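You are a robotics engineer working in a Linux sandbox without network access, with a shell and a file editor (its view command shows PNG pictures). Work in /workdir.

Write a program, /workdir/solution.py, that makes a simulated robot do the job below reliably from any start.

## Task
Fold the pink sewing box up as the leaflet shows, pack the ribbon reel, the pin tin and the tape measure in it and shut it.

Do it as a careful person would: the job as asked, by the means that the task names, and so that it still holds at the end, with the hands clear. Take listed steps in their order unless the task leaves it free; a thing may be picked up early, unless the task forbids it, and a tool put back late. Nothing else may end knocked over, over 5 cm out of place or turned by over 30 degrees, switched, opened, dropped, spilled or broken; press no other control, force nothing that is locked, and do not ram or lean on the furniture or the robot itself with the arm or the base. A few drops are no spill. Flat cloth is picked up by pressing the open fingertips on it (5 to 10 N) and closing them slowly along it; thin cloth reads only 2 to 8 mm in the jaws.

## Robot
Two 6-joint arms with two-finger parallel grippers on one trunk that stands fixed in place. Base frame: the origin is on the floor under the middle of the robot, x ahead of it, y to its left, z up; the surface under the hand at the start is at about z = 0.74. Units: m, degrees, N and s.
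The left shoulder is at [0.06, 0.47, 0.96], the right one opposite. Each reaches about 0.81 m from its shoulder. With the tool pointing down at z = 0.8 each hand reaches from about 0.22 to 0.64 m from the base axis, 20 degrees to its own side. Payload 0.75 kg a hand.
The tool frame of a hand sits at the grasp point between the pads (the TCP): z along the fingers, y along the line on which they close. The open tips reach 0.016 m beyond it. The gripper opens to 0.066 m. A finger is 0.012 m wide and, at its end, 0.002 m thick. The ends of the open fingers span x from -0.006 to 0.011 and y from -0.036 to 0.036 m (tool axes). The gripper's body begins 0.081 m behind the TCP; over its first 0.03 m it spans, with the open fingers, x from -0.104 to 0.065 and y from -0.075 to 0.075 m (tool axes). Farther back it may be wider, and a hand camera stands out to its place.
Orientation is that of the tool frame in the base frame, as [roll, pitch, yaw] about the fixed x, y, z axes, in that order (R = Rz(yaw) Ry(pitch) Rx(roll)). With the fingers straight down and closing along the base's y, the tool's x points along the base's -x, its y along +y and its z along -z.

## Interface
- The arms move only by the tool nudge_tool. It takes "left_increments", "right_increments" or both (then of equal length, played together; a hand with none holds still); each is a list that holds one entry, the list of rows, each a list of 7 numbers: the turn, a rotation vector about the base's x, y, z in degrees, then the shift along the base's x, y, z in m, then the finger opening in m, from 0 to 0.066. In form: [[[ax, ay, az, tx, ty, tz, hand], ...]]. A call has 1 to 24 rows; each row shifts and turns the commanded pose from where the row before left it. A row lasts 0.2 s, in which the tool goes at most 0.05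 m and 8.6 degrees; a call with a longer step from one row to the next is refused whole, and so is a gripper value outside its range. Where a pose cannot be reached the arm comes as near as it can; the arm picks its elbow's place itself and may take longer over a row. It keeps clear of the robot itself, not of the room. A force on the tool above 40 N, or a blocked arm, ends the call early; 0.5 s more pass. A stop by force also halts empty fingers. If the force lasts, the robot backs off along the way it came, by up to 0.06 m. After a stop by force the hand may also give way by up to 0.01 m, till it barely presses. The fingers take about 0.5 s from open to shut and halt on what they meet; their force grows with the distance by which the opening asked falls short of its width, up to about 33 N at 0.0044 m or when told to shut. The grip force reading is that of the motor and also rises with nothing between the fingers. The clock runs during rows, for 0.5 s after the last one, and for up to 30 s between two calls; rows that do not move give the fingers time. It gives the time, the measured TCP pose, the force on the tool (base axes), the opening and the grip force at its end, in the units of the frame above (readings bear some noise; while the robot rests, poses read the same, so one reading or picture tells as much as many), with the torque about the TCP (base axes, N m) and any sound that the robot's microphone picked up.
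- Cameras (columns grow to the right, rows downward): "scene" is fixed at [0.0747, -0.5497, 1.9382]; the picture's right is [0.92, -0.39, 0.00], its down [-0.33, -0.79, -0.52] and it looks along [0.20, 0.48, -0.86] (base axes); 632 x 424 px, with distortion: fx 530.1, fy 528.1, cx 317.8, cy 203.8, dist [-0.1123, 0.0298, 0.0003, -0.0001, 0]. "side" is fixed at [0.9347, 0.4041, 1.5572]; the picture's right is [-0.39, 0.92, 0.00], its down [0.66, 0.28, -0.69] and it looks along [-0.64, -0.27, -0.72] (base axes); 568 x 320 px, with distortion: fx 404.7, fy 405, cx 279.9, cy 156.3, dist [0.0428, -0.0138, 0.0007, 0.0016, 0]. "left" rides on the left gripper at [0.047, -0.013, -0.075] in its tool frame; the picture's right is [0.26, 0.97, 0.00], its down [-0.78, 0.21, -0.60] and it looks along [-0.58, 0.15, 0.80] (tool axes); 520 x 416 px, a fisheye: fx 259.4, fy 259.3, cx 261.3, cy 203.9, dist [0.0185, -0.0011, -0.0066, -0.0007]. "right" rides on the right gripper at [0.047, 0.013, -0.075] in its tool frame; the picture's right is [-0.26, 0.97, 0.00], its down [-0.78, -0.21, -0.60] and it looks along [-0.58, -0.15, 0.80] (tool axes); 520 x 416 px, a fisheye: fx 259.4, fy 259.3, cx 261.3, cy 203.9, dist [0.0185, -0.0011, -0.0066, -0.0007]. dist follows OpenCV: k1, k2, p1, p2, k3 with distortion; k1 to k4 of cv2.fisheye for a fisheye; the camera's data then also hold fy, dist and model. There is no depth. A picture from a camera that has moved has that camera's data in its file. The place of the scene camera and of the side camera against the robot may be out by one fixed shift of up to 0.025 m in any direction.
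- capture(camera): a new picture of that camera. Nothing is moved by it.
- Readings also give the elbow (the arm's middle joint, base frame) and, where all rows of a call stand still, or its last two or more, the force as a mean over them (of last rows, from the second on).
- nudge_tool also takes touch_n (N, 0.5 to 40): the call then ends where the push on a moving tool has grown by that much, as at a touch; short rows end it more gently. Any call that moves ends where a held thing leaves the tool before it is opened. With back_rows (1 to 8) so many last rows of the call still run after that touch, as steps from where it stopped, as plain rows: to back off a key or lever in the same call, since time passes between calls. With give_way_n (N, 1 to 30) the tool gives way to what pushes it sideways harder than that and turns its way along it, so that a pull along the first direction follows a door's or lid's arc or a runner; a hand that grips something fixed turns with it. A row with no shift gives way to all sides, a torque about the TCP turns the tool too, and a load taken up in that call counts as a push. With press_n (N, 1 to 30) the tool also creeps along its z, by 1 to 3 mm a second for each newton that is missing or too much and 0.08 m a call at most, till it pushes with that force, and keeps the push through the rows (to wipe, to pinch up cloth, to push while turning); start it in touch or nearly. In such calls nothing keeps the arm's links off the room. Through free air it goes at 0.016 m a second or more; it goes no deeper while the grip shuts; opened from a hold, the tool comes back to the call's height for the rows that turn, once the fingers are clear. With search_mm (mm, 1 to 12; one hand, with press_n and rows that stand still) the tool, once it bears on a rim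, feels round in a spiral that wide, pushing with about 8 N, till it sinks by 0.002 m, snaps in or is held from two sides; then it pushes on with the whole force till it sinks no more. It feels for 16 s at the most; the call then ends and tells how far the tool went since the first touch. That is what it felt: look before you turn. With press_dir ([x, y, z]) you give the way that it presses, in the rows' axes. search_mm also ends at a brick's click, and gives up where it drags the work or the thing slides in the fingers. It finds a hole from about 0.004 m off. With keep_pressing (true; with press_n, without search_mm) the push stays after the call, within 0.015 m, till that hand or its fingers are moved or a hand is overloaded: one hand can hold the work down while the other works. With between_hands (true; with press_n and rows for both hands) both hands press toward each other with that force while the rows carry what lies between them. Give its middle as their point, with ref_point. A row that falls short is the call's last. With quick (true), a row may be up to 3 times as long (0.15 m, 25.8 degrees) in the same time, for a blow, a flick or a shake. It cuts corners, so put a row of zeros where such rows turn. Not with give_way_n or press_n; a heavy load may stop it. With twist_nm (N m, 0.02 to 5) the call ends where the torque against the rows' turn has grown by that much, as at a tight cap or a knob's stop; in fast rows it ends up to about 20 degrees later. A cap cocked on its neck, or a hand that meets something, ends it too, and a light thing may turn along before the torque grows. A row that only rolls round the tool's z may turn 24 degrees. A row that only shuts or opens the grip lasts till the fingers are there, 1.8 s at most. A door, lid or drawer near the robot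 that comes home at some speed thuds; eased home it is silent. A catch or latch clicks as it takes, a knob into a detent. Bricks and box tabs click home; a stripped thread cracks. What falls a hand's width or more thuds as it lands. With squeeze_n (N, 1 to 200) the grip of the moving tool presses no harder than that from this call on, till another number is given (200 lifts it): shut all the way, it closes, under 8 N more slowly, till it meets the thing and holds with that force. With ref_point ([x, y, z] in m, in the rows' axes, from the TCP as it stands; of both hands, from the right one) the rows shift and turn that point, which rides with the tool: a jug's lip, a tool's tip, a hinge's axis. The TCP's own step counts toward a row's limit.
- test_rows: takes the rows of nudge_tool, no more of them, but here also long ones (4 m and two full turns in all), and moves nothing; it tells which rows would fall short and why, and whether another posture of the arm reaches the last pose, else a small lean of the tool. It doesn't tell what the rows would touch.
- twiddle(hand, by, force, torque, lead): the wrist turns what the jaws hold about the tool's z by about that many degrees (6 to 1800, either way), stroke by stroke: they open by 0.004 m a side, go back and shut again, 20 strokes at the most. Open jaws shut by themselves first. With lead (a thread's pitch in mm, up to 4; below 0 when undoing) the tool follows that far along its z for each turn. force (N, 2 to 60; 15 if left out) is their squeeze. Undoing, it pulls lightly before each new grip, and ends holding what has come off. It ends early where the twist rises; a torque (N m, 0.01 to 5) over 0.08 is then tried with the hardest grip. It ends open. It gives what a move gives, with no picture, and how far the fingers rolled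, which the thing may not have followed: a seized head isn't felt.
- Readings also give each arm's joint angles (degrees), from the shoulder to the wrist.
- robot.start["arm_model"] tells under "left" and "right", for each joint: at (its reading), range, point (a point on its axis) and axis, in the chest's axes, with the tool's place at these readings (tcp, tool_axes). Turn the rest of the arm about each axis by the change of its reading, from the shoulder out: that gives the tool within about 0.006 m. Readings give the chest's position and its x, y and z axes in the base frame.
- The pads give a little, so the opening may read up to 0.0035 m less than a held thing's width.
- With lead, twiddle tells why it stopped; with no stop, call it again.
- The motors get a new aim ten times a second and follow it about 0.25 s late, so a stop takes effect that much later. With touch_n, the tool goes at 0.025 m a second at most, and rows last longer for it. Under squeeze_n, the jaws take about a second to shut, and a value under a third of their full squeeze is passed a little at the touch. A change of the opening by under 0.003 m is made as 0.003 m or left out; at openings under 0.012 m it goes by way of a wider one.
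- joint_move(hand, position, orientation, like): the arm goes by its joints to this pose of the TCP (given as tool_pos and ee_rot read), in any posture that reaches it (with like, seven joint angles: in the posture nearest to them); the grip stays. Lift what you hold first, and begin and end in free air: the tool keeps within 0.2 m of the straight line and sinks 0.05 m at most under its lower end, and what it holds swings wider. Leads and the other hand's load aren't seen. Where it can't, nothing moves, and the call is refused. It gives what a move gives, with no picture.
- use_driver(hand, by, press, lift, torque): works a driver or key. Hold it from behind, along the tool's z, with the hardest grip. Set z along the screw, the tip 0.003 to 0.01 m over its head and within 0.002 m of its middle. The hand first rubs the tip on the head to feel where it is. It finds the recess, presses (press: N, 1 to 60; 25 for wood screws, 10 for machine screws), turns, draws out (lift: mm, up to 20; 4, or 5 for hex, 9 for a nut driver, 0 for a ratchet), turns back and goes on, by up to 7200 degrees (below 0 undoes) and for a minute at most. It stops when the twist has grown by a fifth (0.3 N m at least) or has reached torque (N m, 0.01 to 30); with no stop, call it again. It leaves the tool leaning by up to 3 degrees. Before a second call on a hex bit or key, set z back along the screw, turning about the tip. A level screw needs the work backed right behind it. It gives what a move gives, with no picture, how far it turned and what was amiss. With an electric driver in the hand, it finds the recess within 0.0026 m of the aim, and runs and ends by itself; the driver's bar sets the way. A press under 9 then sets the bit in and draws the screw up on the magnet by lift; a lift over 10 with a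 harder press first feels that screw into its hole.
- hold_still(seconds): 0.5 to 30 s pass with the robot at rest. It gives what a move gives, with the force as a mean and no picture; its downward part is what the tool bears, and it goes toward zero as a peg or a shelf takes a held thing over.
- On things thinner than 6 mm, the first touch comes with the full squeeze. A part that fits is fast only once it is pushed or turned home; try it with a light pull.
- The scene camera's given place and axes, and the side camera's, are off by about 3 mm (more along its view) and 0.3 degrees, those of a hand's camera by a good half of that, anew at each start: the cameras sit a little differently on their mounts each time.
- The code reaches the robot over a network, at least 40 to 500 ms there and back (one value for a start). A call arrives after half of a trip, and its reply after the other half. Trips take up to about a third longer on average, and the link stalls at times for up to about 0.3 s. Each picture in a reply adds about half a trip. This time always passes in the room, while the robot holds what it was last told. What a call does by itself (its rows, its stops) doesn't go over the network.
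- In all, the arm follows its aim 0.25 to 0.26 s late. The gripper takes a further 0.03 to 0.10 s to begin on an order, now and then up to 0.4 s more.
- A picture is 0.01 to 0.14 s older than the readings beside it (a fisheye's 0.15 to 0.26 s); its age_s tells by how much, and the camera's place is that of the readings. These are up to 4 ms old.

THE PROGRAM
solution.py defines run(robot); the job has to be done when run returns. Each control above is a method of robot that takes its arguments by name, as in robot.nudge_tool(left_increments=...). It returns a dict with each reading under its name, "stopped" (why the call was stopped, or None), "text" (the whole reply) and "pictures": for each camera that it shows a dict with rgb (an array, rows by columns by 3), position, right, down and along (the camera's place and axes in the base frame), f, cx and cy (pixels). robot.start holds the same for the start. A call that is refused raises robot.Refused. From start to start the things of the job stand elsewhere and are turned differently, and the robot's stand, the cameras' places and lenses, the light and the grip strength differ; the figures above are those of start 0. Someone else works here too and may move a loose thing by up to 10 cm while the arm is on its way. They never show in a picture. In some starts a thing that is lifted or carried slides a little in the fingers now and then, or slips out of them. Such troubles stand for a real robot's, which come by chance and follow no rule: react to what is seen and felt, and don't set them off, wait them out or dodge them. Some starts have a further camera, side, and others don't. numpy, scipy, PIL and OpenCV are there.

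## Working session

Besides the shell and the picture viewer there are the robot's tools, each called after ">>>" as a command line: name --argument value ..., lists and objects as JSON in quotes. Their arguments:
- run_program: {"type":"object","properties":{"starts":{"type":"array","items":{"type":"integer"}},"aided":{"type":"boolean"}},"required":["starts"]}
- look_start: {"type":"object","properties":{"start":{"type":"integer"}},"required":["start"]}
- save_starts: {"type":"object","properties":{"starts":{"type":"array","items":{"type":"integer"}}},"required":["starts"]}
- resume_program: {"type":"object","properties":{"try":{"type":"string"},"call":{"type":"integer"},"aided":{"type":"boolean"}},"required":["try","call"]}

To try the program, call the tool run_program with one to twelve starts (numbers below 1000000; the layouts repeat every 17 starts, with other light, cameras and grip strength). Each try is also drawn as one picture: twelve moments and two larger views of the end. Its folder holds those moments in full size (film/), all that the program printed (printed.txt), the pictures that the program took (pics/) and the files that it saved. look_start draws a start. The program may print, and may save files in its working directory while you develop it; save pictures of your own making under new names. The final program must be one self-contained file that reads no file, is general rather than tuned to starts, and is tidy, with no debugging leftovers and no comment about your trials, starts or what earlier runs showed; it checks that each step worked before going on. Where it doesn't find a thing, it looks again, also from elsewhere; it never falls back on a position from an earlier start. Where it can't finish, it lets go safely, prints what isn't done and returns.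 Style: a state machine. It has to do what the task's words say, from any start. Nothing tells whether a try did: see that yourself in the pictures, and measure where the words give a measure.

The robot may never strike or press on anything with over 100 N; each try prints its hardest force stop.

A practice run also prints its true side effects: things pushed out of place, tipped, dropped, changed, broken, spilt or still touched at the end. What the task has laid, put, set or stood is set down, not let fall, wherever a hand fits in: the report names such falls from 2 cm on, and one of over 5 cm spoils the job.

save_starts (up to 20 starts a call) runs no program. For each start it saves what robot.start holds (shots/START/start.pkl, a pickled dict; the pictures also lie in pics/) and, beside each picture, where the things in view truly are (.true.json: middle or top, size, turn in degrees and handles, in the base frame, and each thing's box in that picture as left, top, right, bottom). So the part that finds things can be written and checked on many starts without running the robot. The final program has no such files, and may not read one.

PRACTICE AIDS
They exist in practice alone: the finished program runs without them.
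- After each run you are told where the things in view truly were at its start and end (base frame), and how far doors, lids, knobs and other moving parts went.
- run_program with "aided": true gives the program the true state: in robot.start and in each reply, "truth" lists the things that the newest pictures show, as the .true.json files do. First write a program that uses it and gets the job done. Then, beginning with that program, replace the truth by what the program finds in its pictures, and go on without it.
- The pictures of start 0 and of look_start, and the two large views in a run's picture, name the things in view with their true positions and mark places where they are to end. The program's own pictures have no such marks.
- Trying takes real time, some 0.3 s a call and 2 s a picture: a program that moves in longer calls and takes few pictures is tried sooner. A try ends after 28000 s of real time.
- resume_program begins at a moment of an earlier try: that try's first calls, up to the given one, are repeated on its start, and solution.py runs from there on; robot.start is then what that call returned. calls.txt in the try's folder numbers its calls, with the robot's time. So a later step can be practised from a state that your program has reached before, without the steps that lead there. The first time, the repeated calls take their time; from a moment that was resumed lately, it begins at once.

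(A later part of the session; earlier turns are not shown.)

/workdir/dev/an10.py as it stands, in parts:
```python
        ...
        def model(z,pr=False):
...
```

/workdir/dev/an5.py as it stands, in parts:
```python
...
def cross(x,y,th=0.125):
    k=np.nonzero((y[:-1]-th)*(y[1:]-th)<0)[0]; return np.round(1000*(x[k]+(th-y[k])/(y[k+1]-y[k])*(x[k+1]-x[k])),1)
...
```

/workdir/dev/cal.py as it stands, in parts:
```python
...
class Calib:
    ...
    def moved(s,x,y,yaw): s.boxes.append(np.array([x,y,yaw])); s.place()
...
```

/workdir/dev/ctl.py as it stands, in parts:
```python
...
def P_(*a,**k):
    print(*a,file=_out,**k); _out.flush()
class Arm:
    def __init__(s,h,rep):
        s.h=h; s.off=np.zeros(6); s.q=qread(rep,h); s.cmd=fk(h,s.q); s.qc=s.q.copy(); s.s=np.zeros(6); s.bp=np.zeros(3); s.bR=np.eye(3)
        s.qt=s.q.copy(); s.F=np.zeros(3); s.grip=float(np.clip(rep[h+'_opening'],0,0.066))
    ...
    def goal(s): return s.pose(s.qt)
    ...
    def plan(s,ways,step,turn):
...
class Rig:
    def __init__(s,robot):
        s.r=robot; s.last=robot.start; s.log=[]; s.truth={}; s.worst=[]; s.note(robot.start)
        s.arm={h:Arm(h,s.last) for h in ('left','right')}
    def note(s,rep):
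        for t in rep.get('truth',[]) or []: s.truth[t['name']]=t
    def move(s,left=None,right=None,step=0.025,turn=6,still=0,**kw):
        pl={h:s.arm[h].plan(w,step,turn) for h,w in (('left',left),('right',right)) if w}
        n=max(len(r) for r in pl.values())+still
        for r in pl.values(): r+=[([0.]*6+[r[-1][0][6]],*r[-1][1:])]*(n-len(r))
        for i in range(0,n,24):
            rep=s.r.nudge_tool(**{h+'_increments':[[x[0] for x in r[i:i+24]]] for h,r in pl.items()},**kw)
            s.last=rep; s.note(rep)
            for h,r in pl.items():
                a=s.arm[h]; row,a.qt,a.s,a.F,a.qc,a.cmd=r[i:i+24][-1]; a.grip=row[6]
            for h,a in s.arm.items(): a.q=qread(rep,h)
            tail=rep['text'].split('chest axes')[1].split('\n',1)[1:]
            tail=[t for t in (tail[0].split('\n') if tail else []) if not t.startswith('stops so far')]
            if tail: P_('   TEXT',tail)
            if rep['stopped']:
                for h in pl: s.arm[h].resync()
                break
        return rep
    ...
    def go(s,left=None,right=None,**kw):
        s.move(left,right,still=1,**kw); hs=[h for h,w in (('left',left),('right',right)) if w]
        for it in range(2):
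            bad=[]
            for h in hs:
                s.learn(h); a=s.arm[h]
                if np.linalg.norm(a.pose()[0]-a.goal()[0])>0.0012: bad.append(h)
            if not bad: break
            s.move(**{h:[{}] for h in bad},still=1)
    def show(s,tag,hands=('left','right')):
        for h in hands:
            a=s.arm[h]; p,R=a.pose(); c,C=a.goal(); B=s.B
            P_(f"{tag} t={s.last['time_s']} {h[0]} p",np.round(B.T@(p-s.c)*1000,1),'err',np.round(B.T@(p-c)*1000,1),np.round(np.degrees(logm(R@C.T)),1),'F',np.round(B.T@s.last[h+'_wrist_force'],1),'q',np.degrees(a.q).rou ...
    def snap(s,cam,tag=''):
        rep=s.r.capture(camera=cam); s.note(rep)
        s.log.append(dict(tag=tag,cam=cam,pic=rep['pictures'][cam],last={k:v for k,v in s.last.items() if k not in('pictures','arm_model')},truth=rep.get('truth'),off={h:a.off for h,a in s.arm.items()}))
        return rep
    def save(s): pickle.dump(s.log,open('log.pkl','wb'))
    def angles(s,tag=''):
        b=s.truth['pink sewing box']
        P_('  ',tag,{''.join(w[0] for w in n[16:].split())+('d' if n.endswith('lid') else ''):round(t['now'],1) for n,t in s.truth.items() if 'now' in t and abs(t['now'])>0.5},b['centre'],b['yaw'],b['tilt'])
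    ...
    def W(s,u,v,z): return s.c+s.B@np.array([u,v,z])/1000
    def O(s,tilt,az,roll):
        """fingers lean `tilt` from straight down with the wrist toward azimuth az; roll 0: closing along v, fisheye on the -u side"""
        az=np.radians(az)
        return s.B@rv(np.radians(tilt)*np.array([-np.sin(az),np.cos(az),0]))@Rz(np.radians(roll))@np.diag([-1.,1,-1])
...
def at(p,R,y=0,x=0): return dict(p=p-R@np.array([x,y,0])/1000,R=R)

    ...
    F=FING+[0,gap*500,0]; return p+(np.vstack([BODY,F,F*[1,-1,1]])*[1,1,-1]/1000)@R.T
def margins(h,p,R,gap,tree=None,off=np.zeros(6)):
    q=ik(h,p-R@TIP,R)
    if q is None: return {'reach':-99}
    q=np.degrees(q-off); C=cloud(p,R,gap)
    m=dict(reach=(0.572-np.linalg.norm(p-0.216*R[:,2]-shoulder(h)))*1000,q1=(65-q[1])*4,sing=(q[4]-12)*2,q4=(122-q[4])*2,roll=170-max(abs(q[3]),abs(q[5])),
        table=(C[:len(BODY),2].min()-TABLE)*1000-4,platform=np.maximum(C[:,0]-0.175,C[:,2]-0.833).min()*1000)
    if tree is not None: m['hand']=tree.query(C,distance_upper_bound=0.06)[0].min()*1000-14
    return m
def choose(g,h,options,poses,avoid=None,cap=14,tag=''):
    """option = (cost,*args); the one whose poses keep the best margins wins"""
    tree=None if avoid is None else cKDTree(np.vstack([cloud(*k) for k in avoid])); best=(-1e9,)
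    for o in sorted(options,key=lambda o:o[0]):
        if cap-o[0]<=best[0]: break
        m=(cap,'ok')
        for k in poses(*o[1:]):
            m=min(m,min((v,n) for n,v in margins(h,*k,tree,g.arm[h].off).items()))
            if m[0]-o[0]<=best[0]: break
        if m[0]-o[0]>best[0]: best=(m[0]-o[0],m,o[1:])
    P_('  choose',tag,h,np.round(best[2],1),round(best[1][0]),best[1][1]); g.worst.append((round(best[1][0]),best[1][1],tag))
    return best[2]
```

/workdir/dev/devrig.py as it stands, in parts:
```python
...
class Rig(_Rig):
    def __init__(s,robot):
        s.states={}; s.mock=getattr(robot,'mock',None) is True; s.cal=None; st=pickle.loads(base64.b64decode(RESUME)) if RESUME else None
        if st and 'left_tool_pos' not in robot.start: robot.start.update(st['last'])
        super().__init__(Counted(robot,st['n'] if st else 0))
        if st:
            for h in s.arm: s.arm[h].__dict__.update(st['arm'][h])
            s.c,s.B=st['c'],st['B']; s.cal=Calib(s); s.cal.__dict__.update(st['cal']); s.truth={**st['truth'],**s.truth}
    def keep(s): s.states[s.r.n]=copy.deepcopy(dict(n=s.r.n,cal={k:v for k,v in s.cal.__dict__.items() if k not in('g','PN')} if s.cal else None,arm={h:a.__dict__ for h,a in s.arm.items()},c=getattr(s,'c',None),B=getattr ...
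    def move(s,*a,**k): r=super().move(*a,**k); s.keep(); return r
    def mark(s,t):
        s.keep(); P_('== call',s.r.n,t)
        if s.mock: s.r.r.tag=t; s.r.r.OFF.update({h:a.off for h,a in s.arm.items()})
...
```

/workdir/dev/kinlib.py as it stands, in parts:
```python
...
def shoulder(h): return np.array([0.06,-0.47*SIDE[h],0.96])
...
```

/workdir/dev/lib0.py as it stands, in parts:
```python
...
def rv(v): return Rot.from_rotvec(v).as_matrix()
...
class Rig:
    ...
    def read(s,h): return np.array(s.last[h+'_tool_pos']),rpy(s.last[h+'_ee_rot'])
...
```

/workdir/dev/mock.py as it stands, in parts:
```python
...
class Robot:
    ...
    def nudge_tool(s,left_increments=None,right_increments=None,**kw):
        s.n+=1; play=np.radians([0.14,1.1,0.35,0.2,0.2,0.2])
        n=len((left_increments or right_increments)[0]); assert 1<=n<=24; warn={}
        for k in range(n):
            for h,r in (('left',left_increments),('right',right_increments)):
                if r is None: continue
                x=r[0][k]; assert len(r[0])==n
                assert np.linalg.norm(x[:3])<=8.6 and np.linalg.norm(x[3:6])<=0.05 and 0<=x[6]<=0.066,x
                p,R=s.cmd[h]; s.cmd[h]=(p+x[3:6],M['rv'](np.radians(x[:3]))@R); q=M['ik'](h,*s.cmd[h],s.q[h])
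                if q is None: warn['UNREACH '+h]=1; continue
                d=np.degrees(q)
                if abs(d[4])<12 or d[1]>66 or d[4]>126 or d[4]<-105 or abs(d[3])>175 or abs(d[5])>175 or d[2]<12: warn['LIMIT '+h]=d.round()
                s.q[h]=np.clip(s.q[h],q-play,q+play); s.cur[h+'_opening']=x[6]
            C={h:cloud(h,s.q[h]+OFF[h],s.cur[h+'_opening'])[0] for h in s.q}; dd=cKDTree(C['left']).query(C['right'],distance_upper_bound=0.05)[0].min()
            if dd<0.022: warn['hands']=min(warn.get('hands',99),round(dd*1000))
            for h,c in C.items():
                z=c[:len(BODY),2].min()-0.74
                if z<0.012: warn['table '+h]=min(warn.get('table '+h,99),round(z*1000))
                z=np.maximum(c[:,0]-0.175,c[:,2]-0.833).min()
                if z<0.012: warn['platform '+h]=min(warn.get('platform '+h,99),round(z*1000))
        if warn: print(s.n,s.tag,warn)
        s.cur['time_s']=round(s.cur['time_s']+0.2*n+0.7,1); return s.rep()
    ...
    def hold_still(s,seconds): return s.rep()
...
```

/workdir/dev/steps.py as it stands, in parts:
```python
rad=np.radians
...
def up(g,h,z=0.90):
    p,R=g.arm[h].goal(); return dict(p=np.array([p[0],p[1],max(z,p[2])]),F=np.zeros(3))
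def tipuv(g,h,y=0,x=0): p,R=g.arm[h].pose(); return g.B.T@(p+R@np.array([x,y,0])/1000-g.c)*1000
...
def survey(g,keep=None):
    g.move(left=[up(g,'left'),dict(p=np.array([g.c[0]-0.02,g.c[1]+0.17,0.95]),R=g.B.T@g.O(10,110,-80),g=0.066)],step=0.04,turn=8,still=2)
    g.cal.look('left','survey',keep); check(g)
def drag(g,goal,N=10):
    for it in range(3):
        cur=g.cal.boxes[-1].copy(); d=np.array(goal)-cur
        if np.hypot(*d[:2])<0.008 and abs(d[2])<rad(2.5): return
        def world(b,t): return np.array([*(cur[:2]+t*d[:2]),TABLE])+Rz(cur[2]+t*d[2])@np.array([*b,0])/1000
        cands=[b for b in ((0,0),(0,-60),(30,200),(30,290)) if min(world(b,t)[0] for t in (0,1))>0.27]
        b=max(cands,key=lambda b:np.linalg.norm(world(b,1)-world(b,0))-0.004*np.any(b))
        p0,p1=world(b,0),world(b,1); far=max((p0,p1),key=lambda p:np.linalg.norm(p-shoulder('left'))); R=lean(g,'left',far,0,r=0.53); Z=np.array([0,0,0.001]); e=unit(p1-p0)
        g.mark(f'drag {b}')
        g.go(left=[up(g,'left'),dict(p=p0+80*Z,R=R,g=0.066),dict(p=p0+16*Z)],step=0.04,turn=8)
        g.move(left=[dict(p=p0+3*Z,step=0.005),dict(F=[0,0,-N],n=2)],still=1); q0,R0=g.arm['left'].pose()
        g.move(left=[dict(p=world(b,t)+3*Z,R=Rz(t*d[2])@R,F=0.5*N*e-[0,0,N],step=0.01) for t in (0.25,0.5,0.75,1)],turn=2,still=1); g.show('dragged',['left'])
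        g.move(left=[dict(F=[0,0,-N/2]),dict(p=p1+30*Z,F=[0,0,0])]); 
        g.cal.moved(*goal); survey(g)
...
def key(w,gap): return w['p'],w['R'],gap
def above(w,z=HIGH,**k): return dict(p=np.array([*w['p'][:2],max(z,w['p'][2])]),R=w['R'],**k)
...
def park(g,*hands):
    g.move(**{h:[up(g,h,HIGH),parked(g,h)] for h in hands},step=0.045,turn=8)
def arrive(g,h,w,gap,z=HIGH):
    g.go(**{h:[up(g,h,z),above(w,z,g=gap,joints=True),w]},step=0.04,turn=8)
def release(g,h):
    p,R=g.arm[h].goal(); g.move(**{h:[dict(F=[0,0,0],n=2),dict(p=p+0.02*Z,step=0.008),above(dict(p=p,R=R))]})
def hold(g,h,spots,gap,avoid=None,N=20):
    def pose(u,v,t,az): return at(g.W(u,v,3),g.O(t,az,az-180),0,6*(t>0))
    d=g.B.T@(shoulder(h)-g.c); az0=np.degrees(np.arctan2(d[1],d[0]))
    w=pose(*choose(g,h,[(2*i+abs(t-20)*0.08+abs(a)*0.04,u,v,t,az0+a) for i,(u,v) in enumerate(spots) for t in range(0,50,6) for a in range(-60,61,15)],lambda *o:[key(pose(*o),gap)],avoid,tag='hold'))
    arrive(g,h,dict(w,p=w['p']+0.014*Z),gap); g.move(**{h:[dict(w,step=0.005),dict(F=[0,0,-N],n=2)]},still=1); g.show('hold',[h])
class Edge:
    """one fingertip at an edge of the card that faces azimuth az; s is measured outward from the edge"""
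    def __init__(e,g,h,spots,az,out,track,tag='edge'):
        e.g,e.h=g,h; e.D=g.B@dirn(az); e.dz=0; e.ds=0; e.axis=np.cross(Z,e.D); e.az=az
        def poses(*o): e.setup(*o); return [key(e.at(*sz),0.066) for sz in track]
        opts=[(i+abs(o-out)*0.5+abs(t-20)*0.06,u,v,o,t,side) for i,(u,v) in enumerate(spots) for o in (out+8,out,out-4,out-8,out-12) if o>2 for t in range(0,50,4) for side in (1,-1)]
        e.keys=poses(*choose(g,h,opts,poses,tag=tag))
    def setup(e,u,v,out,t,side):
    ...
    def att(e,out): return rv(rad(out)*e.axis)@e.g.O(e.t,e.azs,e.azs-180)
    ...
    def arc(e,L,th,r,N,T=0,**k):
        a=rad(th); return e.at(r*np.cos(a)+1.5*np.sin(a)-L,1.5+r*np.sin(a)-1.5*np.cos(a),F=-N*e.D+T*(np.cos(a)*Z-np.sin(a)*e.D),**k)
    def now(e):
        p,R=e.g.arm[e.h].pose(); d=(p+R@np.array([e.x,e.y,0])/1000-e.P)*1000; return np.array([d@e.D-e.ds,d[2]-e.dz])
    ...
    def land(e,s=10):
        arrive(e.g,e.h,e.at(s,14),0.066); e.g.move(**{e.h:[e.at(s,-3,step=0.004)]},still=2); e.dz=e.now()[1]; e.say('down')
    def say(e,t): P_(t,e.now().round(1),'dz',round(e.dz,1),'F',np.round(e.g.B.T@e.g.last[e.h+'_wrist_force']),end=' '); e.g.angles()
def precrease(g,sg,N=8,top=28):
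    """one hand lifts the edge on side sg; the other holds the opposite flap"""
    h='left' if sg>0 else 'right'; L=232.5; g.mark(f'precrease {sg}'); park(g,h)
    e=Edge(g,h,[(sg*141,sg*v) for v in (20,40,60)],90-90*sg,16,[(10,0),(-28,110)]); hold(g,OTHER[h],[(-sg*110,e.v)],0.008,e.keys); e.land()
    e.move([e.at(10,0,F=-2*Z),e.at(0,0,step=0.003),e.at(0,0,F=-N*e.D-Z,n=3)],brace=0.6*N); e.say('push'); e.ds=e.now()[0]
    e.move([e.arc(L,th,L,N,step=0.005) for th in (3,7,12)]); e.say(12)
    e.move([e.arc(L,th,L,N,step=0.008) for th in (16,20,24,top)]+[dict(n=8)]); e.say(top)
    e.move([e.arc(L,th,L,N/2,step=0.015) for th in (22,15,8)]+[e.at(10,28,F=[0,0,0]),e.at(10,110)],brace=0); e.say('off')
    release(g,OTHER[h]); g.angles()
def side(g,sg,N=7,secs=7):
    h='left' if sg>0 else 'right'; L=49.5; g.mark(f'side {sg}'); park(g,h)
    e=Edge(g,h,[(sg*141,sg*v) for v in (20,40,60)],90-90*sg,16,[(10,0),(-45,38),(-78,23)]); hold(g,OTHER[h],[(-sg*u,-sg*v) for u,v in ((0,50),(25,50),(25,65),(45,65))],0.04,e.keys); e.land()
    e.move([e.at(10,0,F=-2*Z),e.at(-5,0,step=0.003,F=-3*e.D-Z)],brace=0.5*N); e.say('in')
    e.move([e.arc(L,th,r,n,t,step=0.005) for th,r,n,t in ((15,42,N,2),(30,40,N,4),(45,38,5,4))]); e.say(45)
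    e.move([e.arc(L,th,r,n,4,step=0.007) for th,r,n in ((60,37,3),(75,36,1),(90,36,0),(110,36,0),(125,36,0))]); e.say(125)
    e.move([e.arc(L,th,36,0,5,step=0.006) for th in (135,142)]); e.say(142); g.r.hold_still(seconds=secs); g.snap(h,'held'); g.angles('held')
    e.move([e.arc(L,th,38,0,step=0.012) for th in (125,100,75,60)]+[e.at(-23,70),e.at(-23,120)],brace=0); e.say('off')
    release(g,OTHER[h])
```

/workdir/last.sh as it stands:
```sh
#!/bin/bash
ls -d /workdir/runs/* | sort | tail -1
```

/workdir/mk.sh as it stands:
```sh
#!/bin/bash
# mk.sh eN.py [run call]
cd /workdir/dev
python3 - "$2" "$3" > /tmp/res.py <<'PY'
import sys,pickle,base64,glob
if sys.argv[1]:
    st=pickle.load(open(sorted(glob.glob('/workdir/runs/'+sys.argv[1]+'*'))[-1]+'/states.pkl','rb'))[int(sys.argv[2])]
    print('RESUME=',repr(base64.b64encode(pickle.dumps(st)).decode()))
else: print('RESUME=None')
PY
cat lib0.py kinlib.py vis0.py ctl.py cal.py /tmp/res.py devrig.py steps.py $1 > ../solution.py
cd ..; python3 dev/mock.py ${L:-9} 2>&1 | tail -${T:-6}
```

```bash
cd /workdir && python3 - <<'EOF'
s=open('dev/ctl.py').read()
s=s.replace("            rep=s.r.nudge_tool(**{h+'_increments':[[x[0] for x in r[i:i+24]]] for h,r in pl.items()},**kw)\n            s.last=rep; s.note(rep)\n            for h,r in pl.items():\n                a=s.arm[h]; row","            if s.mock: s.r.r.plan={h:[x[1] for x in r[i:i+24]] for h,r in pl.items()}\n            rep=s.r.nudge_tool(**{h+'_increments':[[x[0] for x in r[i:i+24]]] for h,r in pl.items()},**kw)\n            s.last=rep; s.note(rep)\n            for h,r in pl.items():\n                a=s.arm[h]; row")
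s=s.replace("cap=14,","cap=10,")
s=s.replace("        s.move(left,right,still=1,**kw); hs=","        s.move(left,right,still=1,**kw)\n        if s.mock: return\n        hs=")
open('dev/ctl.py','w').write(s)
s=open('dev/mock.py').read()
s=s.replace("s.q[h]=np.clip(s.q[h],q-play,q+play);","s.q[h]=s.plan[h][k];")
s=s.replace("if dd<0.022","if dd<0.015").replace("if z<0.012: warn['table","if z<0.006: warn['table").replace("if z<0.012: warn['platform","if z<0.004: warn['platform").replace("abs(d[4])<12","abs(d[4])<8")
s=s.replace("if warn: print(s.n,s.tag,warn)","if warn and (s.tag,str(warn))!=getattr(s,'lw',0): print(s.n,s.tag,warn); s.lw=(s.tag,str(warn))")
open('dev/mock.py','w').write(s)
s=open('dev/steps.py').read()
s=s.replace("i+abs(o-out)*0.5+","i+abs(o-out)*0.4+(12-min(o,12))*0.5+")
s=s.replace("g.move(left=[up(g,'left'),dict(p=np.array([g.c[0]-0.02,g.c[1]+0.17,0.95]),R=g.B.T@g.O(10,110,-80),g=0.066)],step=0.04,turn=8,still=2)","g.move(left=[up(g,'left',HIGH),dict(p=np.array([g.c[0]-0.02,g.c[1]+0.17,0.95]),R=g.B.T@g.O(10,110,-80),g=0.066,joints=True)],step=0.04,turn=8,still=2)")
s=s.replace("g.go(left=[up(g,'left'),dict(p=p0+80*Z,R=R,g=0.066),dict(p=p0+16*Z)],step=0.04,turn=8)","arrive(g,'left',dict(p=p0+16*Z,R=R),0.066)")
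open('dev/steps.py','w').write(s)
EOF
cat > dev/e15.py <<'EOF'
def run(robot):
    g=Rig(robot)
    try:
        release(g,'right'); park(g,'right'); drag(g,(0.385,0.13,rad(10)))
        precrease(g,-1); precrease(g,1)
        side(g,1); side(g,-1); park(g,'left','right'); g.snap('scene')
        g.mark('sides')
    finally: g.save()
EOF
time L=15 T=40 ./mk.sh e15.py 019 33; grep choose /tmp/mock/out.txt
```

```text
48 side -1 {'hands': 14}
49 side -1 {'hands': 10}
[]
start 15 calls 50 time 186.8
  choose edge right [-141  -20   12   48    1] 10 ok
  choose hold left [110.  -20.   18.  123.7] 10 ok
  choose edge left [141  20  16  20   1] 10 ok
  choose hold right [-110.    20.    24.   -98.4] 10 ok
  choose edge left [141  20  16  20   1] 10 ok
  choose hold right [   0.   -50.    42.  -158.4] 10 ok
  choose edge right [-141  -20   12   48    1] 10 ok
  choose hold left [  0.   50.   18.  123.7] 10 ok
real	0m1.644s
user	0m1.782s
sys	0m0.108s
```

```bash
cd /workdir && sed -i 's/\[(10,0),(-45,38),(-78,23)\]/[(10,0),(-45,38),(-78,23),(-23,120)]/' dev/steps.py && L=15 T=40 ./mk.sh e15.py 019 33
```

```text
[]
start 15 calls 50 time 186.4
```

>>> resume_program --try "019_start15" --call 33 --aided true

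```text
start 15: the program ran to its end; ended at 224 s after 73 calls; force stops 0; side effects: none; picture: runs/025_start15/film.png
truly, at the start (base frame, m): pink sewing box middle [0.404, 0.082, 0.741], turned -2.0 degrees; ribbon reel middle [0.492, -0.251, 0.753], turned -86.0 degrees; pink sewing box inside top [0.404, 0.084, 0.743], turned -2.0 degrees; pin tin middle [0.409, -0.272, 0.753], turned -72.0 degrees; tape measure middle [0.328, -0.295, 0.753], turned -66.0 degrees; pink sewing box left side middle [0.287, 0.086, 0.741], turned to 0.0 degrees (shut 90.0, open 0.0); notions tray middle [0.409, -0.272, 0.744], turned -76.0 degrees; pink sewing box left front ear middle [0.283, -0.037, 0.741], turned to -0.0 degrees (shut 90.0, open 0.0); pink sewing box front wall middle [0.399, -0.039, 0.741], turned to -0.0 degrees (shut 90.0, open 0.0); pink sewing box wall top middle [0.399, -0.067, 0.741], turned to -0.0 degrees (shut 90.0, open 0.0); pink sewing box left back ear middle [0.292, 0.206, 0.741], turned to 0.0 degrees (shut 90.0, open 0.0); pink sewing box inner wall middle [0.398, -0.095, 0.741], turned to 0.0 degrees (shut 90.0, open 0.0); pink sewing box back wall middle [0.408, 0.203, 0.741], turned to -0.0 degrees (shut 90.0, open 0.0); pink sewing box right side middle [0.52, 0.078, 0.741], turned to 0.0 degrees (shut 90.0, open 0.0); pink sewing box right front ear middle [0.515, -0.044, 0.741], turned to -0.0 degrees (shut 90.0, open 0.0); black test lead middle [0.717, -0.45, 0.758]
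truly, at the end (base frame, m): pink sewing box middle [0.393, 0.135, 0.742], turned 10.0 degrees; ribbon reel middle [0.492, -0.251, 0.753], turned -86.0 degrees; pink sewing box inside top [0.393, 0.137, 0.743], turned 10.0 degrees; pin tin middle [0.409, -0.272, 0.753], turned -72.0 degrees; tape measure middle [0.328, -0.295, 0.753], turned -66.0 degrees; pink sewing box left front ear middle [0.319, -0.002, 0.766], turned to -0.9 degrees (shut 90.0, open 0.0); pink sewing box lid flap middle [0.335, 0.479, 0.742], turned to 0.0 degrees (shut 90.0, open 0.0); pink sewing box lid middle [0.353, 0.369, 0.742], turned to -0.0 degrees (shut 90.0, open 0.0); pink sewing box inner wall middle [0.423, -0.039, 0.742], turned to -0.0 degrees (shut 90.0, open 0.0); pink sewing box wall top middle [0.418, -0.012, 0.742], turned to -0.0 degrees (shut 90.0, open 0.0); pink sewing box right lid wing middle [0.458, 0.39, 0.742], turned to 1.4 degrees (shut 90.0, open 0.0); pink sewing box front wall middle [0.413, 0.015, 0.742], turned to 0.0 degrees (shut 90.0, open 0.0); pink sewing box left lid wing middle [0.248, 0.354, 0.742], turned to 1.4 degrees (shut 90.0, open 0.0); pink sewing box right front ear middle [0.508, 0.03, 0.766], turned to -0.9 degrees (shut 90.0, open 0.0); notions tray middle [0.409, -0.272, 0.744], turned -76.0 degrees; pink sewing box right back ear middle [0.468, 0.27, 0.766], turned to -1.0 degrees (shut 90.0, open 0.0)
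truly, parts that move: pink sewing box left side turns from 90 (shut) to 0 (open) degrees: 0 at the start, 0 to 136.6 on the way, 80.4 at the end; pink sewing box left front ear turns from 90 (shut) to 0 (open) degrees: -0 at the start, -4.3 to -0 on the way, -0.9 at the end; pink sewing box front wall turns from 90 (shut) to 0 (open) degrees: -0 at the start, -0 to 4.4 on the way, 0 at the end; pink sewing box wall top turns from 90 (shut) to 0 (open) degrees: -0 at the start, -0 to -0 on the way, -0 at the end; pink sewing box left back ear turns from 90 (shut) to 0 (open) degrees: 0 at the start, -4.3 to 0.7 on the way, -0.9 at the end; pink sewing box inner wall turns from 90 (shut) to 0 (open) degrees: 0 at the start, 0 to 0 on the way, -0 at the end; pink sewing box back wall turns from 90 (shut) to 0 (open) degrees: -0 at the start, -0 to 8.7 on the way, 0 at the end; pink sewing box right side turns from 90 (shut) to 0 (open) degrees: 0 at the start, 0 to 136.6 on the way, 80.5 at the end
```

```bash
cd /workdir; cat $(./last.sh)/out.txt | cut -c1-170
```

```text
== call 35 drag (30, 290)
dragged t=66.9 l p [-37.  283.    5.5] err [-1.2  1.1  2.5] [-0.1 -0.   0.9] F [13.4  0.4  8.2] q [  8  20 130   0  31  18] o 0.0659
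  look left survey 169 0.18
   est  [369.6 130.8] 6.4
    {} [0.372, 0.135, 0.742] 7.0 0
== call 43 drag (0, 0)
dragged t=78.8 l p [17.9 -2.8  6. ] err [ 2.7 -0.3  3. ] [-0.2 -0.2  0.7] F [-7.2  3.  13.8] q [45 41 89  0 52  8] o 0.0653
  look left survey 182 0.18
   est  [385.1 130.6] 7.9
    {} [0.387, 0.135, 0.742] 9.0 0
== call 49 precrease -1
  choose edge right [-141  -40   12   48    1] 10 platform
  choose hold left [110.  -40.   18.  125.9] 10 ok
hold t=89.2 l p [113.9 -44.5   9.1] err [0.6 0.2 4.3] [-0.2 -0.3  0. ] F [11.8 -9.7 27.3] q [38 48 77  4 39 -6] o 0.0079
down [8.5 0. ] dz 3.7 F [ -6. -12.  13.]     {} [0.389, 0.134, 0.742] 9.0 0
push [-2.9  0. ] dz 3.7 F [-15.  -6.   7.]     {} [0.389, 0.134, 0.742] 9.0 0
12 [-4.6 44.1] dz 3.7 F [-15.  -1.  -4.]     {'ls': 3.9, 'fw': 1.9, 'bw': 3.1, 'rs': 10.1} [0.39, 0.134, 0.758] 8.0 10
28 [-33.3 118.7] dz 3.7 F [-16.  -6.   2.]     {'ls': 9.1, 'fw': 4.4, 'bw': 8.7, 'rs': 29.0} [0.401, 0.136, 0.786] 8.0 29
off [  9.8 110.6] dz 3.7 F [ 2.  3. -5.]     {'ls': 1.3, 'fw': 1.6, 'bw': 0.9, 'rs': 5.7} [0.39, 0.135, 0.75] 8.0 6
    {'ls': 1.2, 'fw': 0.8, 'rs': 8.6} [0.389, 0.135, 0.742] 8.0 0
== call 59 precrease 1
  choose edge left [141  20  16  20   1] 10 ok
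  choose hold right [-110.    20.    24.  -111.3] 9 platform
hold t=121.2 r p [-109.2   26.5    6.7] err [-1.2  1.4  1.3] [0.2 0.1 0. ] F [12.  23.4 20.1] q [ 70  58  56   7  39 -10] o 0.0079
down [12.5  0. ] dz 5.5 F [-10.  10.  13.]     {'fw': 0.8, 'rs': 8.7, 'rlw': 1.4} [0.389, 0.136, 0.741] 8.0 0
push [1.2 3.9] dz 5.5 F [23. -6. -4.]     {'fw': 0.8, 'rs': 13.1, 'rlw': 1.4} [0.39, 0.135, 0.741] 8.0 0
12 [-9.3 49.9] dz 5.5 F [21. -6. -3.]     {'ls': 9.7, 'fw': 1.4, 'bw': 3.0, 'rs': 23.1, 'llw': 0.8, 'rlw': 1.4} [0.388, 0.134, 0.757] 8.0 10
28 [-37.5 108.4] dz 5.5 F [15. -6. -2.]     {'ls': 26.4, 'fw': 2.2, 'lbe': 0.6, 'bw': 7.9, 'rs': 23.6, 'llw': 2.1, 'rlw': 1.4} [0.38, 0.132, 0.783] 8.0 27
off [ 10.5 110.2] dz 5.5 F [-3.  1. -6.]     {'ls': 4.4, 'fw': 1.1, 'lbe': 0.7, 'bw': 0.6, 'rs': 12.5, 'llw': 2.1, 'rlw': 1.4} [0.389, 0.134, 0.748] 8.0 4
    {'ls': 7.5, 'fw': 0.9, 'lbe': 0.7, 'rs': 12.3, 'llw': 2.1, 'rlw': 1.4} [0.39, 0.134, 0.742] 8.0 0
== call 72 side 1
  choose edge left [141  20  16  20   1] 10 ok
  choose hold right [   0.   -50.    42.  -156.3] 10 ok
hold t=153.8 r p [  4.2 -47.    8.9] err [0.1 1.2 1.9] [ 0.3 -0.3 -0.3] F [ 6.1 13.  18.9] q [ 66  55  71 -52  25  78] o 0.0399
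down [11.  0.] dz 5.5 F [-17.  14.  13.]     {'ls': 7.5, 'fw': 0.9, 'lbe': 0.7, 'rs': 12.3, 'llw': 1.4, 'rlw': 1.4} [0.389, 0.134, 0.741] 8.0 0
in [-1.2  5.2] dz 5.5 F [17. -6. -4.]     {'ls': 7.5, 'fw': 0.9, 'lbe': 0.7, 'rs': 18.3, 'llw': 1.4, 'rlw': 1.4} [0.389, 0.134, 0.741] 8.0 0
45 [-31.6  28.1] dz 5.5 F [18. -7. -5.]     {'ls': 7.5, 'fw': 0.9, 'lbe': 0.7, 'rs': 68.0, 'llw': 1.4, 'rlw': 1.4} [0.389, 0.134, 0.741] 8.0 0
125 [-69.2  32. ] dz 5.5 F [16. -8. -4.]     {'ls': 7.5, 'lbe': 0.7, 'rs': 128.9, 'llw': 1.4, 'rlw': 1.4} [0.389, 0.134, 0.741] 8.0 0
142 [-74.1  29.8] dz 5.5 F [17. -7. -0.]     {'ls': 7.5, 'lbe': 0.7, 'rs': 136.0, 'rfe': -2.8, 'llw': 1.4, 'rlw': 1.4, 'rbe': -2.7} [0.389, 0.134, 0.741] 8.0 0
   held {'ls': 7.5, 'lbe': 0.7, 'rs': 136.6, 'rfe': -4.3, 'llw': 1.4, 'rlw': 1.4, 'rbe': -4.3} [0.389, 0.134, 0.741] 8.0 0
off [-23.7 121.1] dz 5.5 F [-2.  2. -6.]     {'ls': 7.5, 'lbe': 0.7, 'rs': 80.6, 'rfe': -0.9, 'llw': 1.4, 'rlw': 1.4, 'rbe': -1.0} [0.389, 0.133, 0.741] 8.0 0
== call 89 side -1
  choose edge right [-141  -40   12   48    1] 10 platform
  choose hold left [  0.   50.   18.  125.9] 10 ok
hold t=192.0 l p [ 3.8 44.8  8.4] err [ 0.4 -0.6  3.6] [-0.1 -0.1  0.3] F [-2.5  0.2 25. ] q [ 41  29 116   4  19  -4] o 0.0399
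down [8. 0.] dz 3.5 F [ -7. -10.  12.]     {'ls': 7.5, 'lbe': 0.7, 'rs': 80.5, 'rfe': -0.9, 'llw': 1.4, 'rlw': 1.4, 'rbe': -1.0} [0.389, 0.133, 0.741] 8.0 0
in [-3.4  0.3] dz 3.5 F [-13. -12.  12.]     {'ls': 7.7, 'lbe': 0.7, 'rs': 80.5, 'rfe': -0.9, 'llw': 1.4, 'rlw': 1.4, 'rbe': -1.0} [0.389, 0.133, 0.741] 8.0 0
45 [-35.7  34.6] dz 3.5 F [-7.  3. -5.]     {'ls': 63.9, 'lbe': 0.7, 'rs': 80.5, 'rfe': -0.9, 'llw': 1.4, 'rlw': 1.4, 'rbe': -1.0} [0.393, 0.135, 0.741] 10.0 0
125 [-72.8  33.5] dz 3.5 F [-12.  -6.   8.]     {'ls': 119.5, 'lbe': 0.7, 'rs': 80.5, 'rfe': -0.9, 'llw': 1.4, 'rlw': 1.4, 'rbe': -1.0} [0.393, 0.135, 0.741] 10.0 0
142 [-81.4  27.2] dz 3.5 F [-12.  -7.  11.]     {'ls': 135.9, 'lfe': -2.5, 'lbe': -2.4, 'rs': 80.5, 'rfe': -0.9, 'llw': 1.4, 'rlw': 1.4, 'rbe': -1.0} [0.393, 0.135, 0.741
   held {'ls': 136.6, 'lfe': -4.3, 'lbe': -4.3, 'rs': 80.5, 'rfe': -0.9, 'llw': 1.4, 'rlw': 1.4, 'rbe': -1.0} [0.393, 0.135, 0.741] 10.0 0
off [-24.9 118.9] dz 3.5 F [-1. -1. -6.]     {'ls': 80.4, 'lfe': -0.9, 'lbe': -0.9, 'rs': 80.5, 'rfe': -0.9, 'llw': 1.4, 'rlw': 1.4, 'rbe': -1.0} [0.393, 0.135, 0.741] 10
== call 106 sides
```

```bash
cd /workdir && cat > dev/model.py <<'EOF'
def mirrored(half): return half+[(-u,v) for u,v in half[::-1]]
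# name: parent, point on the crease, direction in which the panel leaves it, outline (flat, mm)
PANELS={'base':(None,(0,0),(0,0),mirrored([(91.5,-96.5),(91.5,96.5)])),
 'front':('base',(0,-96.5),(0,-1),mirrored([(93,-145.7),(93,-96.5)])),
 'top':('front',(0,-145.7),(0,-1),mirrored([(89.5,-152.4),(89.5,-145.7)])),
 'inner':('top',(0,-152.4),(0,-1),mirrored([(86.8,-200.5),(89.3,-152.4)])),
 'back':('base',(0,96.5),(0,1),mirrored([(93,96.5),(93,146.2)])),
 'lid':('back',(0,146.2),(0,1),mirrored([(86,146.2),(86,329)])),
 'flap':('lid',(0,329),(0,1),mirrored([(81,329),(70,370.5)]))}
for k in (1,-1):
    for name,parent,at_,out,poly in (('side','base',(91.5,0),(1,0),[(91.5,-93.2),(141,-93.2),(141,93.2),(91.5,93.2)]),
        ('fear',('side',k),(0,-93.2),(0,-1),[(95,-152.6),(129.5,-152.6),(139.4,-133),(139.4,-93.2),(95,-93.2)]),
        ('bear',('side',k),(0,93.2),(0,1),[(94,93.2),(139,93.2),(139,130),(129,150),(94,150)]),
        ('wing','lid',(86,0),(1,0),[(86,150),(90,151),(104,160),(113,170),(121,183),(126.5,197),(126.5,307),(86,323.5)])):
        PANELS[name,k]=(parent,(k*at_[0],at_[1]),(k*out[0],out[1]),[(k*u,v) for u,v in poly[::k]])
def fold(name,ang):
    """rotation and shift (mm) that take a panel from the flat blank to its place"""
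    parent,p,out,_=PANELS[name]
    if parent is None: return np.eye(3),np.zeros(3)
    R0,t0=fold(parent,ang); R=rv(np.radians(ang.get(name,0))*np.cross([*out,0],[0,0,1])); p=np.array([*p,1.5])
    return R0@R,R0@(p-R@p)+t0
def spot(name,ang,u,v,z=1.5): R,t=fold(name,ang); return R@[u,v,z]+t
def filled(poly,st=7):
    P=np.array(poly,np.float32); lo,hi=P.min(0),P.max(0); G=np.stack(np.meshgrid(*[np.linspace(a,b,int((b-a)/st)+2) for a,b in zip(lo,hi)]),-1).reshape(-1,2)
    G=G[[cv2.pointPolygonTest(P,(float(a),float(b)),True)>-1 for a,b in G]]; return np.c_[G,np.full(len(G),1.5)]
FILLED={n:filled(p[3]) for n,p in PANELS.items()}
def box_cloud(g,skip=()):
    P=np.vstack([FILLED[n]@R.T+t for n in PANELS if n not in skip for R,t in [fold(n,g.ang)]]); return g.c+P[P[:,2]>9]@g.B.T/1000
EOF
python3 - <<'EOF'
s=open('dev/ctl.py').read()
s=s.replace("def margins(h,p,R,gap,tree=None,off=np.zeros(6)):","def margins(h,p,R,gap,tree=None,off=np.zeros(6),box=None):")
s=s.replace("    return m\ndef choose(g,h,options,poses,avoid=None,cap=10,tag=''):","    if box is not None: m['box']=box.query(C,distance_upper_bound=0.06)[0].min()*1000-4\n    return m\ndef choose(g,h,options,poses,avoid=None,cap=10,tag='',skip=()):")
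s=s.replace("best=(-1e9,)\n    for o in sorted","best=(-1e9,)\n    box=box_cloud(g,skip); box=cKDTree(box) if len(box) else None\n    for o in sorted").replace("tree,g.arm[h].off).items()","tree,g.arm[h].off,box).items()")
s=s.replace("s.worst=[];","s.worst=[]; s.ang={};")
open('dev/ctl.py','w').write(s)
s=open('dev/devrig.py').read()
s=s.replace("s.c,s.B=st['c'],st['B'];","s.c,s.B=st['c'],st['B']; s.ang=st.get('ang',{}); s.dz=st.get('dz',{});").replace("dict(n=s.r.n,cal=","dict(n=s.r.n,ang=s.ang,dz=getattr(s,'dz',{}),cal=")
open('dev/devrig.py','w').write(s)
s=open('mk.sh').read().replace("vis0.py ctl.py","vis0.py model.py ctl.py"); open('mk.sh','w').write(s)
s=open('dev/steps.py').read()
s=s.replace("def __init__(e,g,h,spots,az,out,track,tag='edge'):","def __init__(e,g,h,spots,az,out,track,tag='edge',skip=()):").replace("opts,poses,tag=tag))","opts,poses,tag=tag,skip=skip))")
s=s.replace("    release(g,OTHER[h])\n","    release(g,OTHER[h]); g.ang['side',sg]=80\n")
s+='''def finger(R,gap=0,which=(1,-1),step=2):
    P=np.array([(x*(6+21*min(z,57)/57),k*(gap*500+y*(2+24*min(z,57)/57)),-z) for z in range(0,60,step) for x in (-1,1) for y in (0,1) for k in which]); return P@R.T
def ear_pose(g,name,R,th,r=40,z=30):
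    """closed fingertips against the outer face of an ear that stands at th"""
    sg=name[1]; sv=1 if name[0]=='bear' else -1; A,t=fold(name,{**g.ang,('side',sg):g.ang['side',sg]+3*(th<90),name:th}); A=g.B@A
    p=g.W(*t)+A@[sg*(91.5+z),sv*(93.2+r),0]/1000; F=finger(R)@A; F=F[(sg*F[:,0]<47-z)&(sv*F[:,1]<57-r)]
    return dict(p=p-A[:,2]*F[:,2].max()/1000,R=R)
def ears(g,sv,top=142,secs=6):
    h='left' if sv>0 else 'right'; g.mark(f'ears {sv}'); park(g,h); names=[('bear' if sv>0 else 'fear',k) for k in (1,-1)]; att={}; keys=[]
    d=g.B.T@(shoulder(h)-g.c); az0=np.degrees(np.arctan2(d[1],d[0]))
    for n in names:
        def poses(t,a,roll): R=g.O(t,az0+a,az0+a-180+roll); return [key(ear_pose(g,n,R,th),0) for th in (-18,60,top)]
        o=choose(g,h,[(abs(t-12)*0.1+abs(a)*0.02+abs(roll)*0.01,t,a,roll) for t in range(0,46,5) for a in range(-60,61,15) for roll in (0,45,-45)],poses,tag='ear',skip=(n,('side',n[1])))
        k=poses(*o); att[n]=k[0][1]; keys+=k
    hold(g,OTHER[h],[(u,-sv*v) for u,v in ((0,45),(0,60),(20,45),(-20,45),(0,30),(20,25))],0.04,keys,N=14)
    for n in names:
        def f(th,**k): return dict(ear_pose(g,n,att[n],th),**k)
        arrive(g,h,f(-18),0,z=0.84); g.move(**{h:[f(th,step=0.012) for th in np.linspace(0,top,11)]},still=1); g.show('ear',[h]); g.angles(); g.r.hold_still(seconds=secs)
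        w=f(62); g.move(**{h:[f(th,step=0.025) for th in np.linspace(top,62,5)]+[above(w,0.84)]},still=1); g.angles('off'); g.ang[n]=80
    release(g,OTHER[h]) if sv>0 else 0
def front(g,N=10):
    g.mark('front'); h='right'; L=104
    e=Edge(g,h,[(0,-200.5),(-15,-200.5)],-90,20,[(10,0),(-20,60)]); e.land()
    e.move([e.at(10,0,F=-2*Z),e.at(0,0,step=0.003),e.at(0,0,F=-N*e.D-Z,n=3)],brace=0.6*N); e.say('push'); e.ds=e.now()[0]
    e.move([e.arc(L,th,L,N,step=0.004) for th in (5,10,15)]); e.say(15)
    e.move([e.arc(L,th,L,N*0.8,step=0.006) for th in (22,30,36)]+[dict(n=5)]); e.say(36)
    e.move([e.arc(L,th,L,N/3,step=0.015) for th in (28,20)]+[e.at(12,30,F=[0,0,0])],brace=0); e.say('off'); e.ds=0
    g.mark('wrap'); wrap(g,e.dz)
def wrap(g,dz):
    h='right'; D=-g.B[:,1]; axis=np.cross(Z,D)
    def pose(t,u,v,z,out,gap,**k):
        """the inner fingertip at (v,z), fingers leaning outward by out"""
        R=rv(rad(out)*axis)@g.O(t,180,0); return dict(at(g.W(u,v,z+dz),R,-(gap/2)*np.sign(R[:,1]@D),6),g=gap/1000,**k)
    def on(fw,top,inn,r=36,off=2):
        p=spot('inner',dict(front=fw,top=top,inner=inn),0,-152.4-r,-off); return p[1],p[2]
    def pinch(inn,r,zA,vA=-99):
        v,z=on(90,90,inn,r,0); return v,z,np.degrees(np.arctan2(z-zA,v-vA)),np.hypot(z-zA,v-vA)
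    stages={'enter':[(-212,14,35,0),(*on(10,0,0),35,0)],'up':[(*on(a,0,0),40,0) for a in (25,40,55,70,90)],
        'over':[(*on(90,30,0),40,5),(*on(90,55,5),38,25),pinch(0,36,30)],'down':[pinch(20,36,30),pinch(40,36,27),pinch(55,36,21),pinch(70,36,17)]}
    t,u=choose(g,h,[(abs(t-15)*0.1+abs(u)*0.05,t,u) for t in range(0,46,5) for u in (0,-20)],lambda t,u:[(w['p'],w['R'],w['g']) for k in stages.values() for w in (pose(t,u,*k[0]),pose(t,u,*k[-1]))],[(*g.arm['left'].goal(),0.04)],tag='wrap',skip=(('fear',1),('fear',-1)))
    for name,k in stages.items():
        g.move(right=[pose(t,u,*x,step=0.007) for x in k],still=2,turn=4); P_(name,np.round(k[-1],1),tipuv(g,h).round(1),g.last['right_opening'],g.last['right_grip_force'],np.round(g.B.T@g.last['right_wrist_force'])); g.angles()
        if name in('over','down'): g.snap('left',name)
    g.mark('pinch')
    for gap in (14,0):
        g.move(right=[dict(pose(t,u,-93.2+gap/2,17,0,gap),n=3)],still=4); P_(gap,tipuv(g,h).round(1),g.last['right_opening'],g.last['right_grip_force'],np.round(g.B.T@g.last['right_wrist_force'])); g.angles()
    g.snap('left','pinch')
    g.move(right=[dict(g=0.04,n=3)],still=3); g.angles('open'); g.move(right=[up(g,h,HIGH)],still=1); g.angles('off'); g.snap('left','off'); g.snap('right','off')
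'''
open('dev/steps.py','w').write(s)
EOF
cat > dev/e16.py <<'EOF'
def run(robot):
    g=Rig(robot); g.ang={('side',1):80,('side',-1):80}; g.cal.moved(0.391,0.131,rad(9))
    try:
        ears(g,1); ears(g,-1); g.snap('scene','ears'); g.snap('side','ears'); front(g)
        g.mark('end')
    finally: g.save()
EOF
time L=15 T=40 ./mk.sh e16.py 025 106; grep choose /tmp/mock/out.txt
```

```text
29 wrap {'hands': 5}
30 pinch {'hands': 10}
31 pinch {'hands': 12}
[(5, 'sing', 'ear'), (-5, 'hand', 'wrap')]
start 15 calls 33 time 316.3
  choose ear left [10  0  0] 10 ok
  choose ear left [ 10 -15   0] 10 ok
  choose hold right [   0.   -60.    24.  -142.8] 10 ok
  choose ear right [40  0 45] 5 sing
  choose ear right [10  0  0] 10 ok
  choose hold left [  0.   60.   18.  140.3] 10 hand
  choose edge right [   0.  -200.5   20.    16.    -1. ] 10 ok
  choose wrap right [ 15 -20] -5 hand
real	0m1.919s
user	0m1.853s
sys	0m0.151s
```

```bash
cd /workdir && python3 - <<'EOF'
s=open('dev/steps.py').read()
s=s.replace("    release(g,OTHER[h]) if sv>0 else 0\n","    release(g,OTHER[h])\n")
s=s.replace("    e=Edge(g,h,[(0,-200.5),(-15,-200.5)],-90,20,[(10,0),(-20,60)]); e.land()","    park(g,h); e=Edge(g,h,[(0,-200.5),(-15,-200.5)],-90,20,[(10,0),(-20,60)]); hold(g,'left',[(0,0),(0,20)],0.04,e.keys); e.land()")
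s=s.replace("    g.mark('wrap'); wrap(g,e.dz)","    release(g,'left'); g.dz={'right':e.dz}; g.ang['front']=14")
s=s.replace("def wrap(g,dz):\n    h='right';","def wrap(g):\n    g.mark('wrap'); dz=g.dz['right']; h='right';")
s=s.replace("""    t,u=choose(g,h,[(abs(t-15)*0.1+abs(u)*0.05,t,u) for t in range(0,46,5) for u in (0,-20)],lambda t,u:[(w['p'],w['R'],w['g']) for k in stages.values() for w in (pose(t,u,*k[0]),pose(t,u,*k[-1]))],[(*g.arm['left'].goal(),0.04)],tag='wrap',skip=(('fear',1),('fear',-1)))
""","""    poses=lambda t,u:[(w['p'],w['R'],w['g']) for k in stages.values() for w in (pose(t,u,*k[0]),pose(t,u,*k[-1]))]
    t,u=choose(g,h,[(abs(t-15)*0.1+abs(u)*0.05,t,u) for t in range(0,46,5) for u in (0,-20)],poses,tag='wrap',skip=(('fear',1),('fear',-1),'front','top','inner'))
    hold(g,'left',[(0,55),(0,70),(20,70),(0,82)],0.03,poses(t,u),N=16); g.move(right=[pose(t,u,-215,30,35,0)])
""")
open('dev/steps.py','w').write(s)
EOF
sed -i "s/front(g)/front(g); wrap(g)/" dev/e16.py; time L=15 T=40 ./mk.sh e16.py 025 106; grep choose /tmp/mock/out.txt
```

```text
[(5, 'sing', 'ear'), (1, 'reach', 'wrap')]
start 15 calls 41 time 332.1
  choose ear left [10  0  0] 10 ok
  choose ear left [ 10 -15   0] 10 ok
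  choose hold right [   0.   -60.    24.  -142.8] 10 ok
  choose ear right [40  0 45] 5 sing
  choose ear right [10  0  0] 10 ok
  choose hold left [  0.   60.   18.  140.3] 10 hand
  choose edge right [   0.  -200.5   20.    16.    -1. ] 10 ok
  choose hold left [  0.    0.   18.  125.3] 10 ok
  choose wrap right [ 15 -20] 1 reach
  choose hold left [  0.   70.   18.  125.3] 10 ok
real	0m1.741s
user	0m1.848s
sys	0m0.167s
```

>>> resume_program --try "025_start15" --call 106 --aided true

```text
start 15: the program ran to its end; ended at 367 s after 61 calls; force stops 0; side effects: sewing box is still touched; picture: runs/026_start15/film.png
truly, at the start (base frame, m): pink sewing box middle [0.404, 0.082, 0.741], turned -2.0 degrees; ribbon reel middle [0.492, -0.251, 0.753], turned -86.0 degrees; pink sewing box inside top [0.404, 0.084, 0.743], turned -2.0 degrees; pin tin middle [0.409, -0.272, 0.753], turned -72.0 degrees; tape measure middle [0.328, -0.295, 0.753], turned -66.0 degrees; pink sewing box left side middle [0.287, 0.086, 0.741], turned to 0.0 degrees (shut 90.0, open 0.0); notions tray middle [0.409, -0.272, 0.744], turned -76.0 degrees; pink sewing box left front ear middle [0.283, -0.037, 0.741], turned to -0.0 degrees (shut 90.0, open 0.0); pink sewing box front wall middle [0.399, -0.039, 0.741], turned to -0.0 degrees (shut 90.0, open 0.0); pink sewing box wall top middle [0.399, -0.067, 0.741], turned to -0.0 degrees (shut 90.0, open 0.0); pink sewing box left back ear middle [0.292, 0.206, 0.741], turned to 0.0 degrees (shut 90.0, open 0.0); pink sewing box inner wall middle [0.398, -0.095, 0.741], turned to 0.0 degrees (shut 90.0, open 0.0); pink sewing box back wall middle [0.408, 0.203, 0.741], turned to -0.0 degrees (shut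 90.0, open 0.0); pink sewing box right side middle [0.52, 0.078, 0.741], turned to 0.0 degrees (shut 90.0, open 0.0); pink sewing box right front ear middle [0.515, -0.044, 0.741], turned to -0.0 degrees (shut 90.0, open 0.0); black test lead middle [0.717, -0.45, 0.758]
truly, at the end (base frame, m): pink sewing box middle [0.394, 0.133, 0.741], turned 9.0 degrees; ribbon reel middle [0.492, -0.251, 0.753], turned -86.0 degrees; pink sewing box inside top [0.394, 0.135, 0.743], turned 9.0 degrees; pin tin middle [0.409, -0.272, 0.753], turned -72.0 degrees; tape measure middle [0.328, -0.295, 0.753], turned -66.0 degrees; pink sewing box back wall middle [0.374, 0.253, 0.741], turned to 0.0 degrees (shut 90.0, open 0.0); pink sewing box left back ear middle [0.311, 0.217, 0.77], turned to 83.5 degrees (shut 90.0, open 0.0); pink sewing box right back ear middle [0.449, 0.241, 0.773], turned to 81.4 degrees (shut 90.0, open 0.0); pink sewing box left side middle [0.3, 0.118, 0.766], turned to 79.8 degrees (shut 90.0, open 0.0); pink sewing box right side middle [0.491, 0.15, 0.765], turned to 74.0 degrees (shut 90.0, open 0.0); pink sewing box left front ear middle [0.344, 0.028, 0.771], turned to 85.0 degrees (shut 90.0, open 0.0); pink sewing box right front ear middle [0.48, 0.048, 0.773], turned to 80.7 degrees (shut 90.0, open 0.0); pink sewing box front wall middle [0.414, 0.014, 0.742], turned to 0.0 degrees (shut 90.0, open 0.0); pink sewing box wall top middle [0.419, -0.014, 0.742], turned to 7.2 degrees (shut 90.0, open 0.0); pink sewing box inner wall middle [0.423, -0.041, 0.745], turned to 0.1 degrees (shut 90.0, open 0.0); pink sewing box lid middle [0.355, 0.367, 0.742], turned to -0.0 degrees (shut 90.0, open 0.0)
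truly, parts that move: pink sewing box left side turns from 90 (shut) to 0 (open) degrees: 0 at the start, 0 to 136.6 on the way, 79.8 at the end; pink sewing box left front ear turns from 90 (shut) to 0 (open) degrees: -0 at the start, -4.3 to 145 on the way, 85 at the end; pink sewing box front wall turns from 90 (shut) to 0 (open) degrees: -0 at the start, -0 to 4.4 on the way, 0 at the end; pink sewing box wall top turns from 90 (shut) to 0 (open) degrees: -0 at the start, -0 to 19.6 on the way, 7.2 at the end; pink sewing box left back ear turns from 90 (shut) to 0 (open) degrees: 0 at the start, -4.3 to 144 on the way, 83.5 at the end; pink sewing box inner wall turns from 90 (shut) to 0 (open) degrees: 0 at the start, 0 to 15 on the way, 0.1 at the end; pink sewing box back wall turns from 90 (shut) to 0 (open) degrees: -0 at the start, -0 to 8.7 on the way, 0 at the end; pink sewing box right side turns from 90 (shut) to 0 (open) degrees: 0 at the start, 0 to 136.6 on the way, 74 at the end
```

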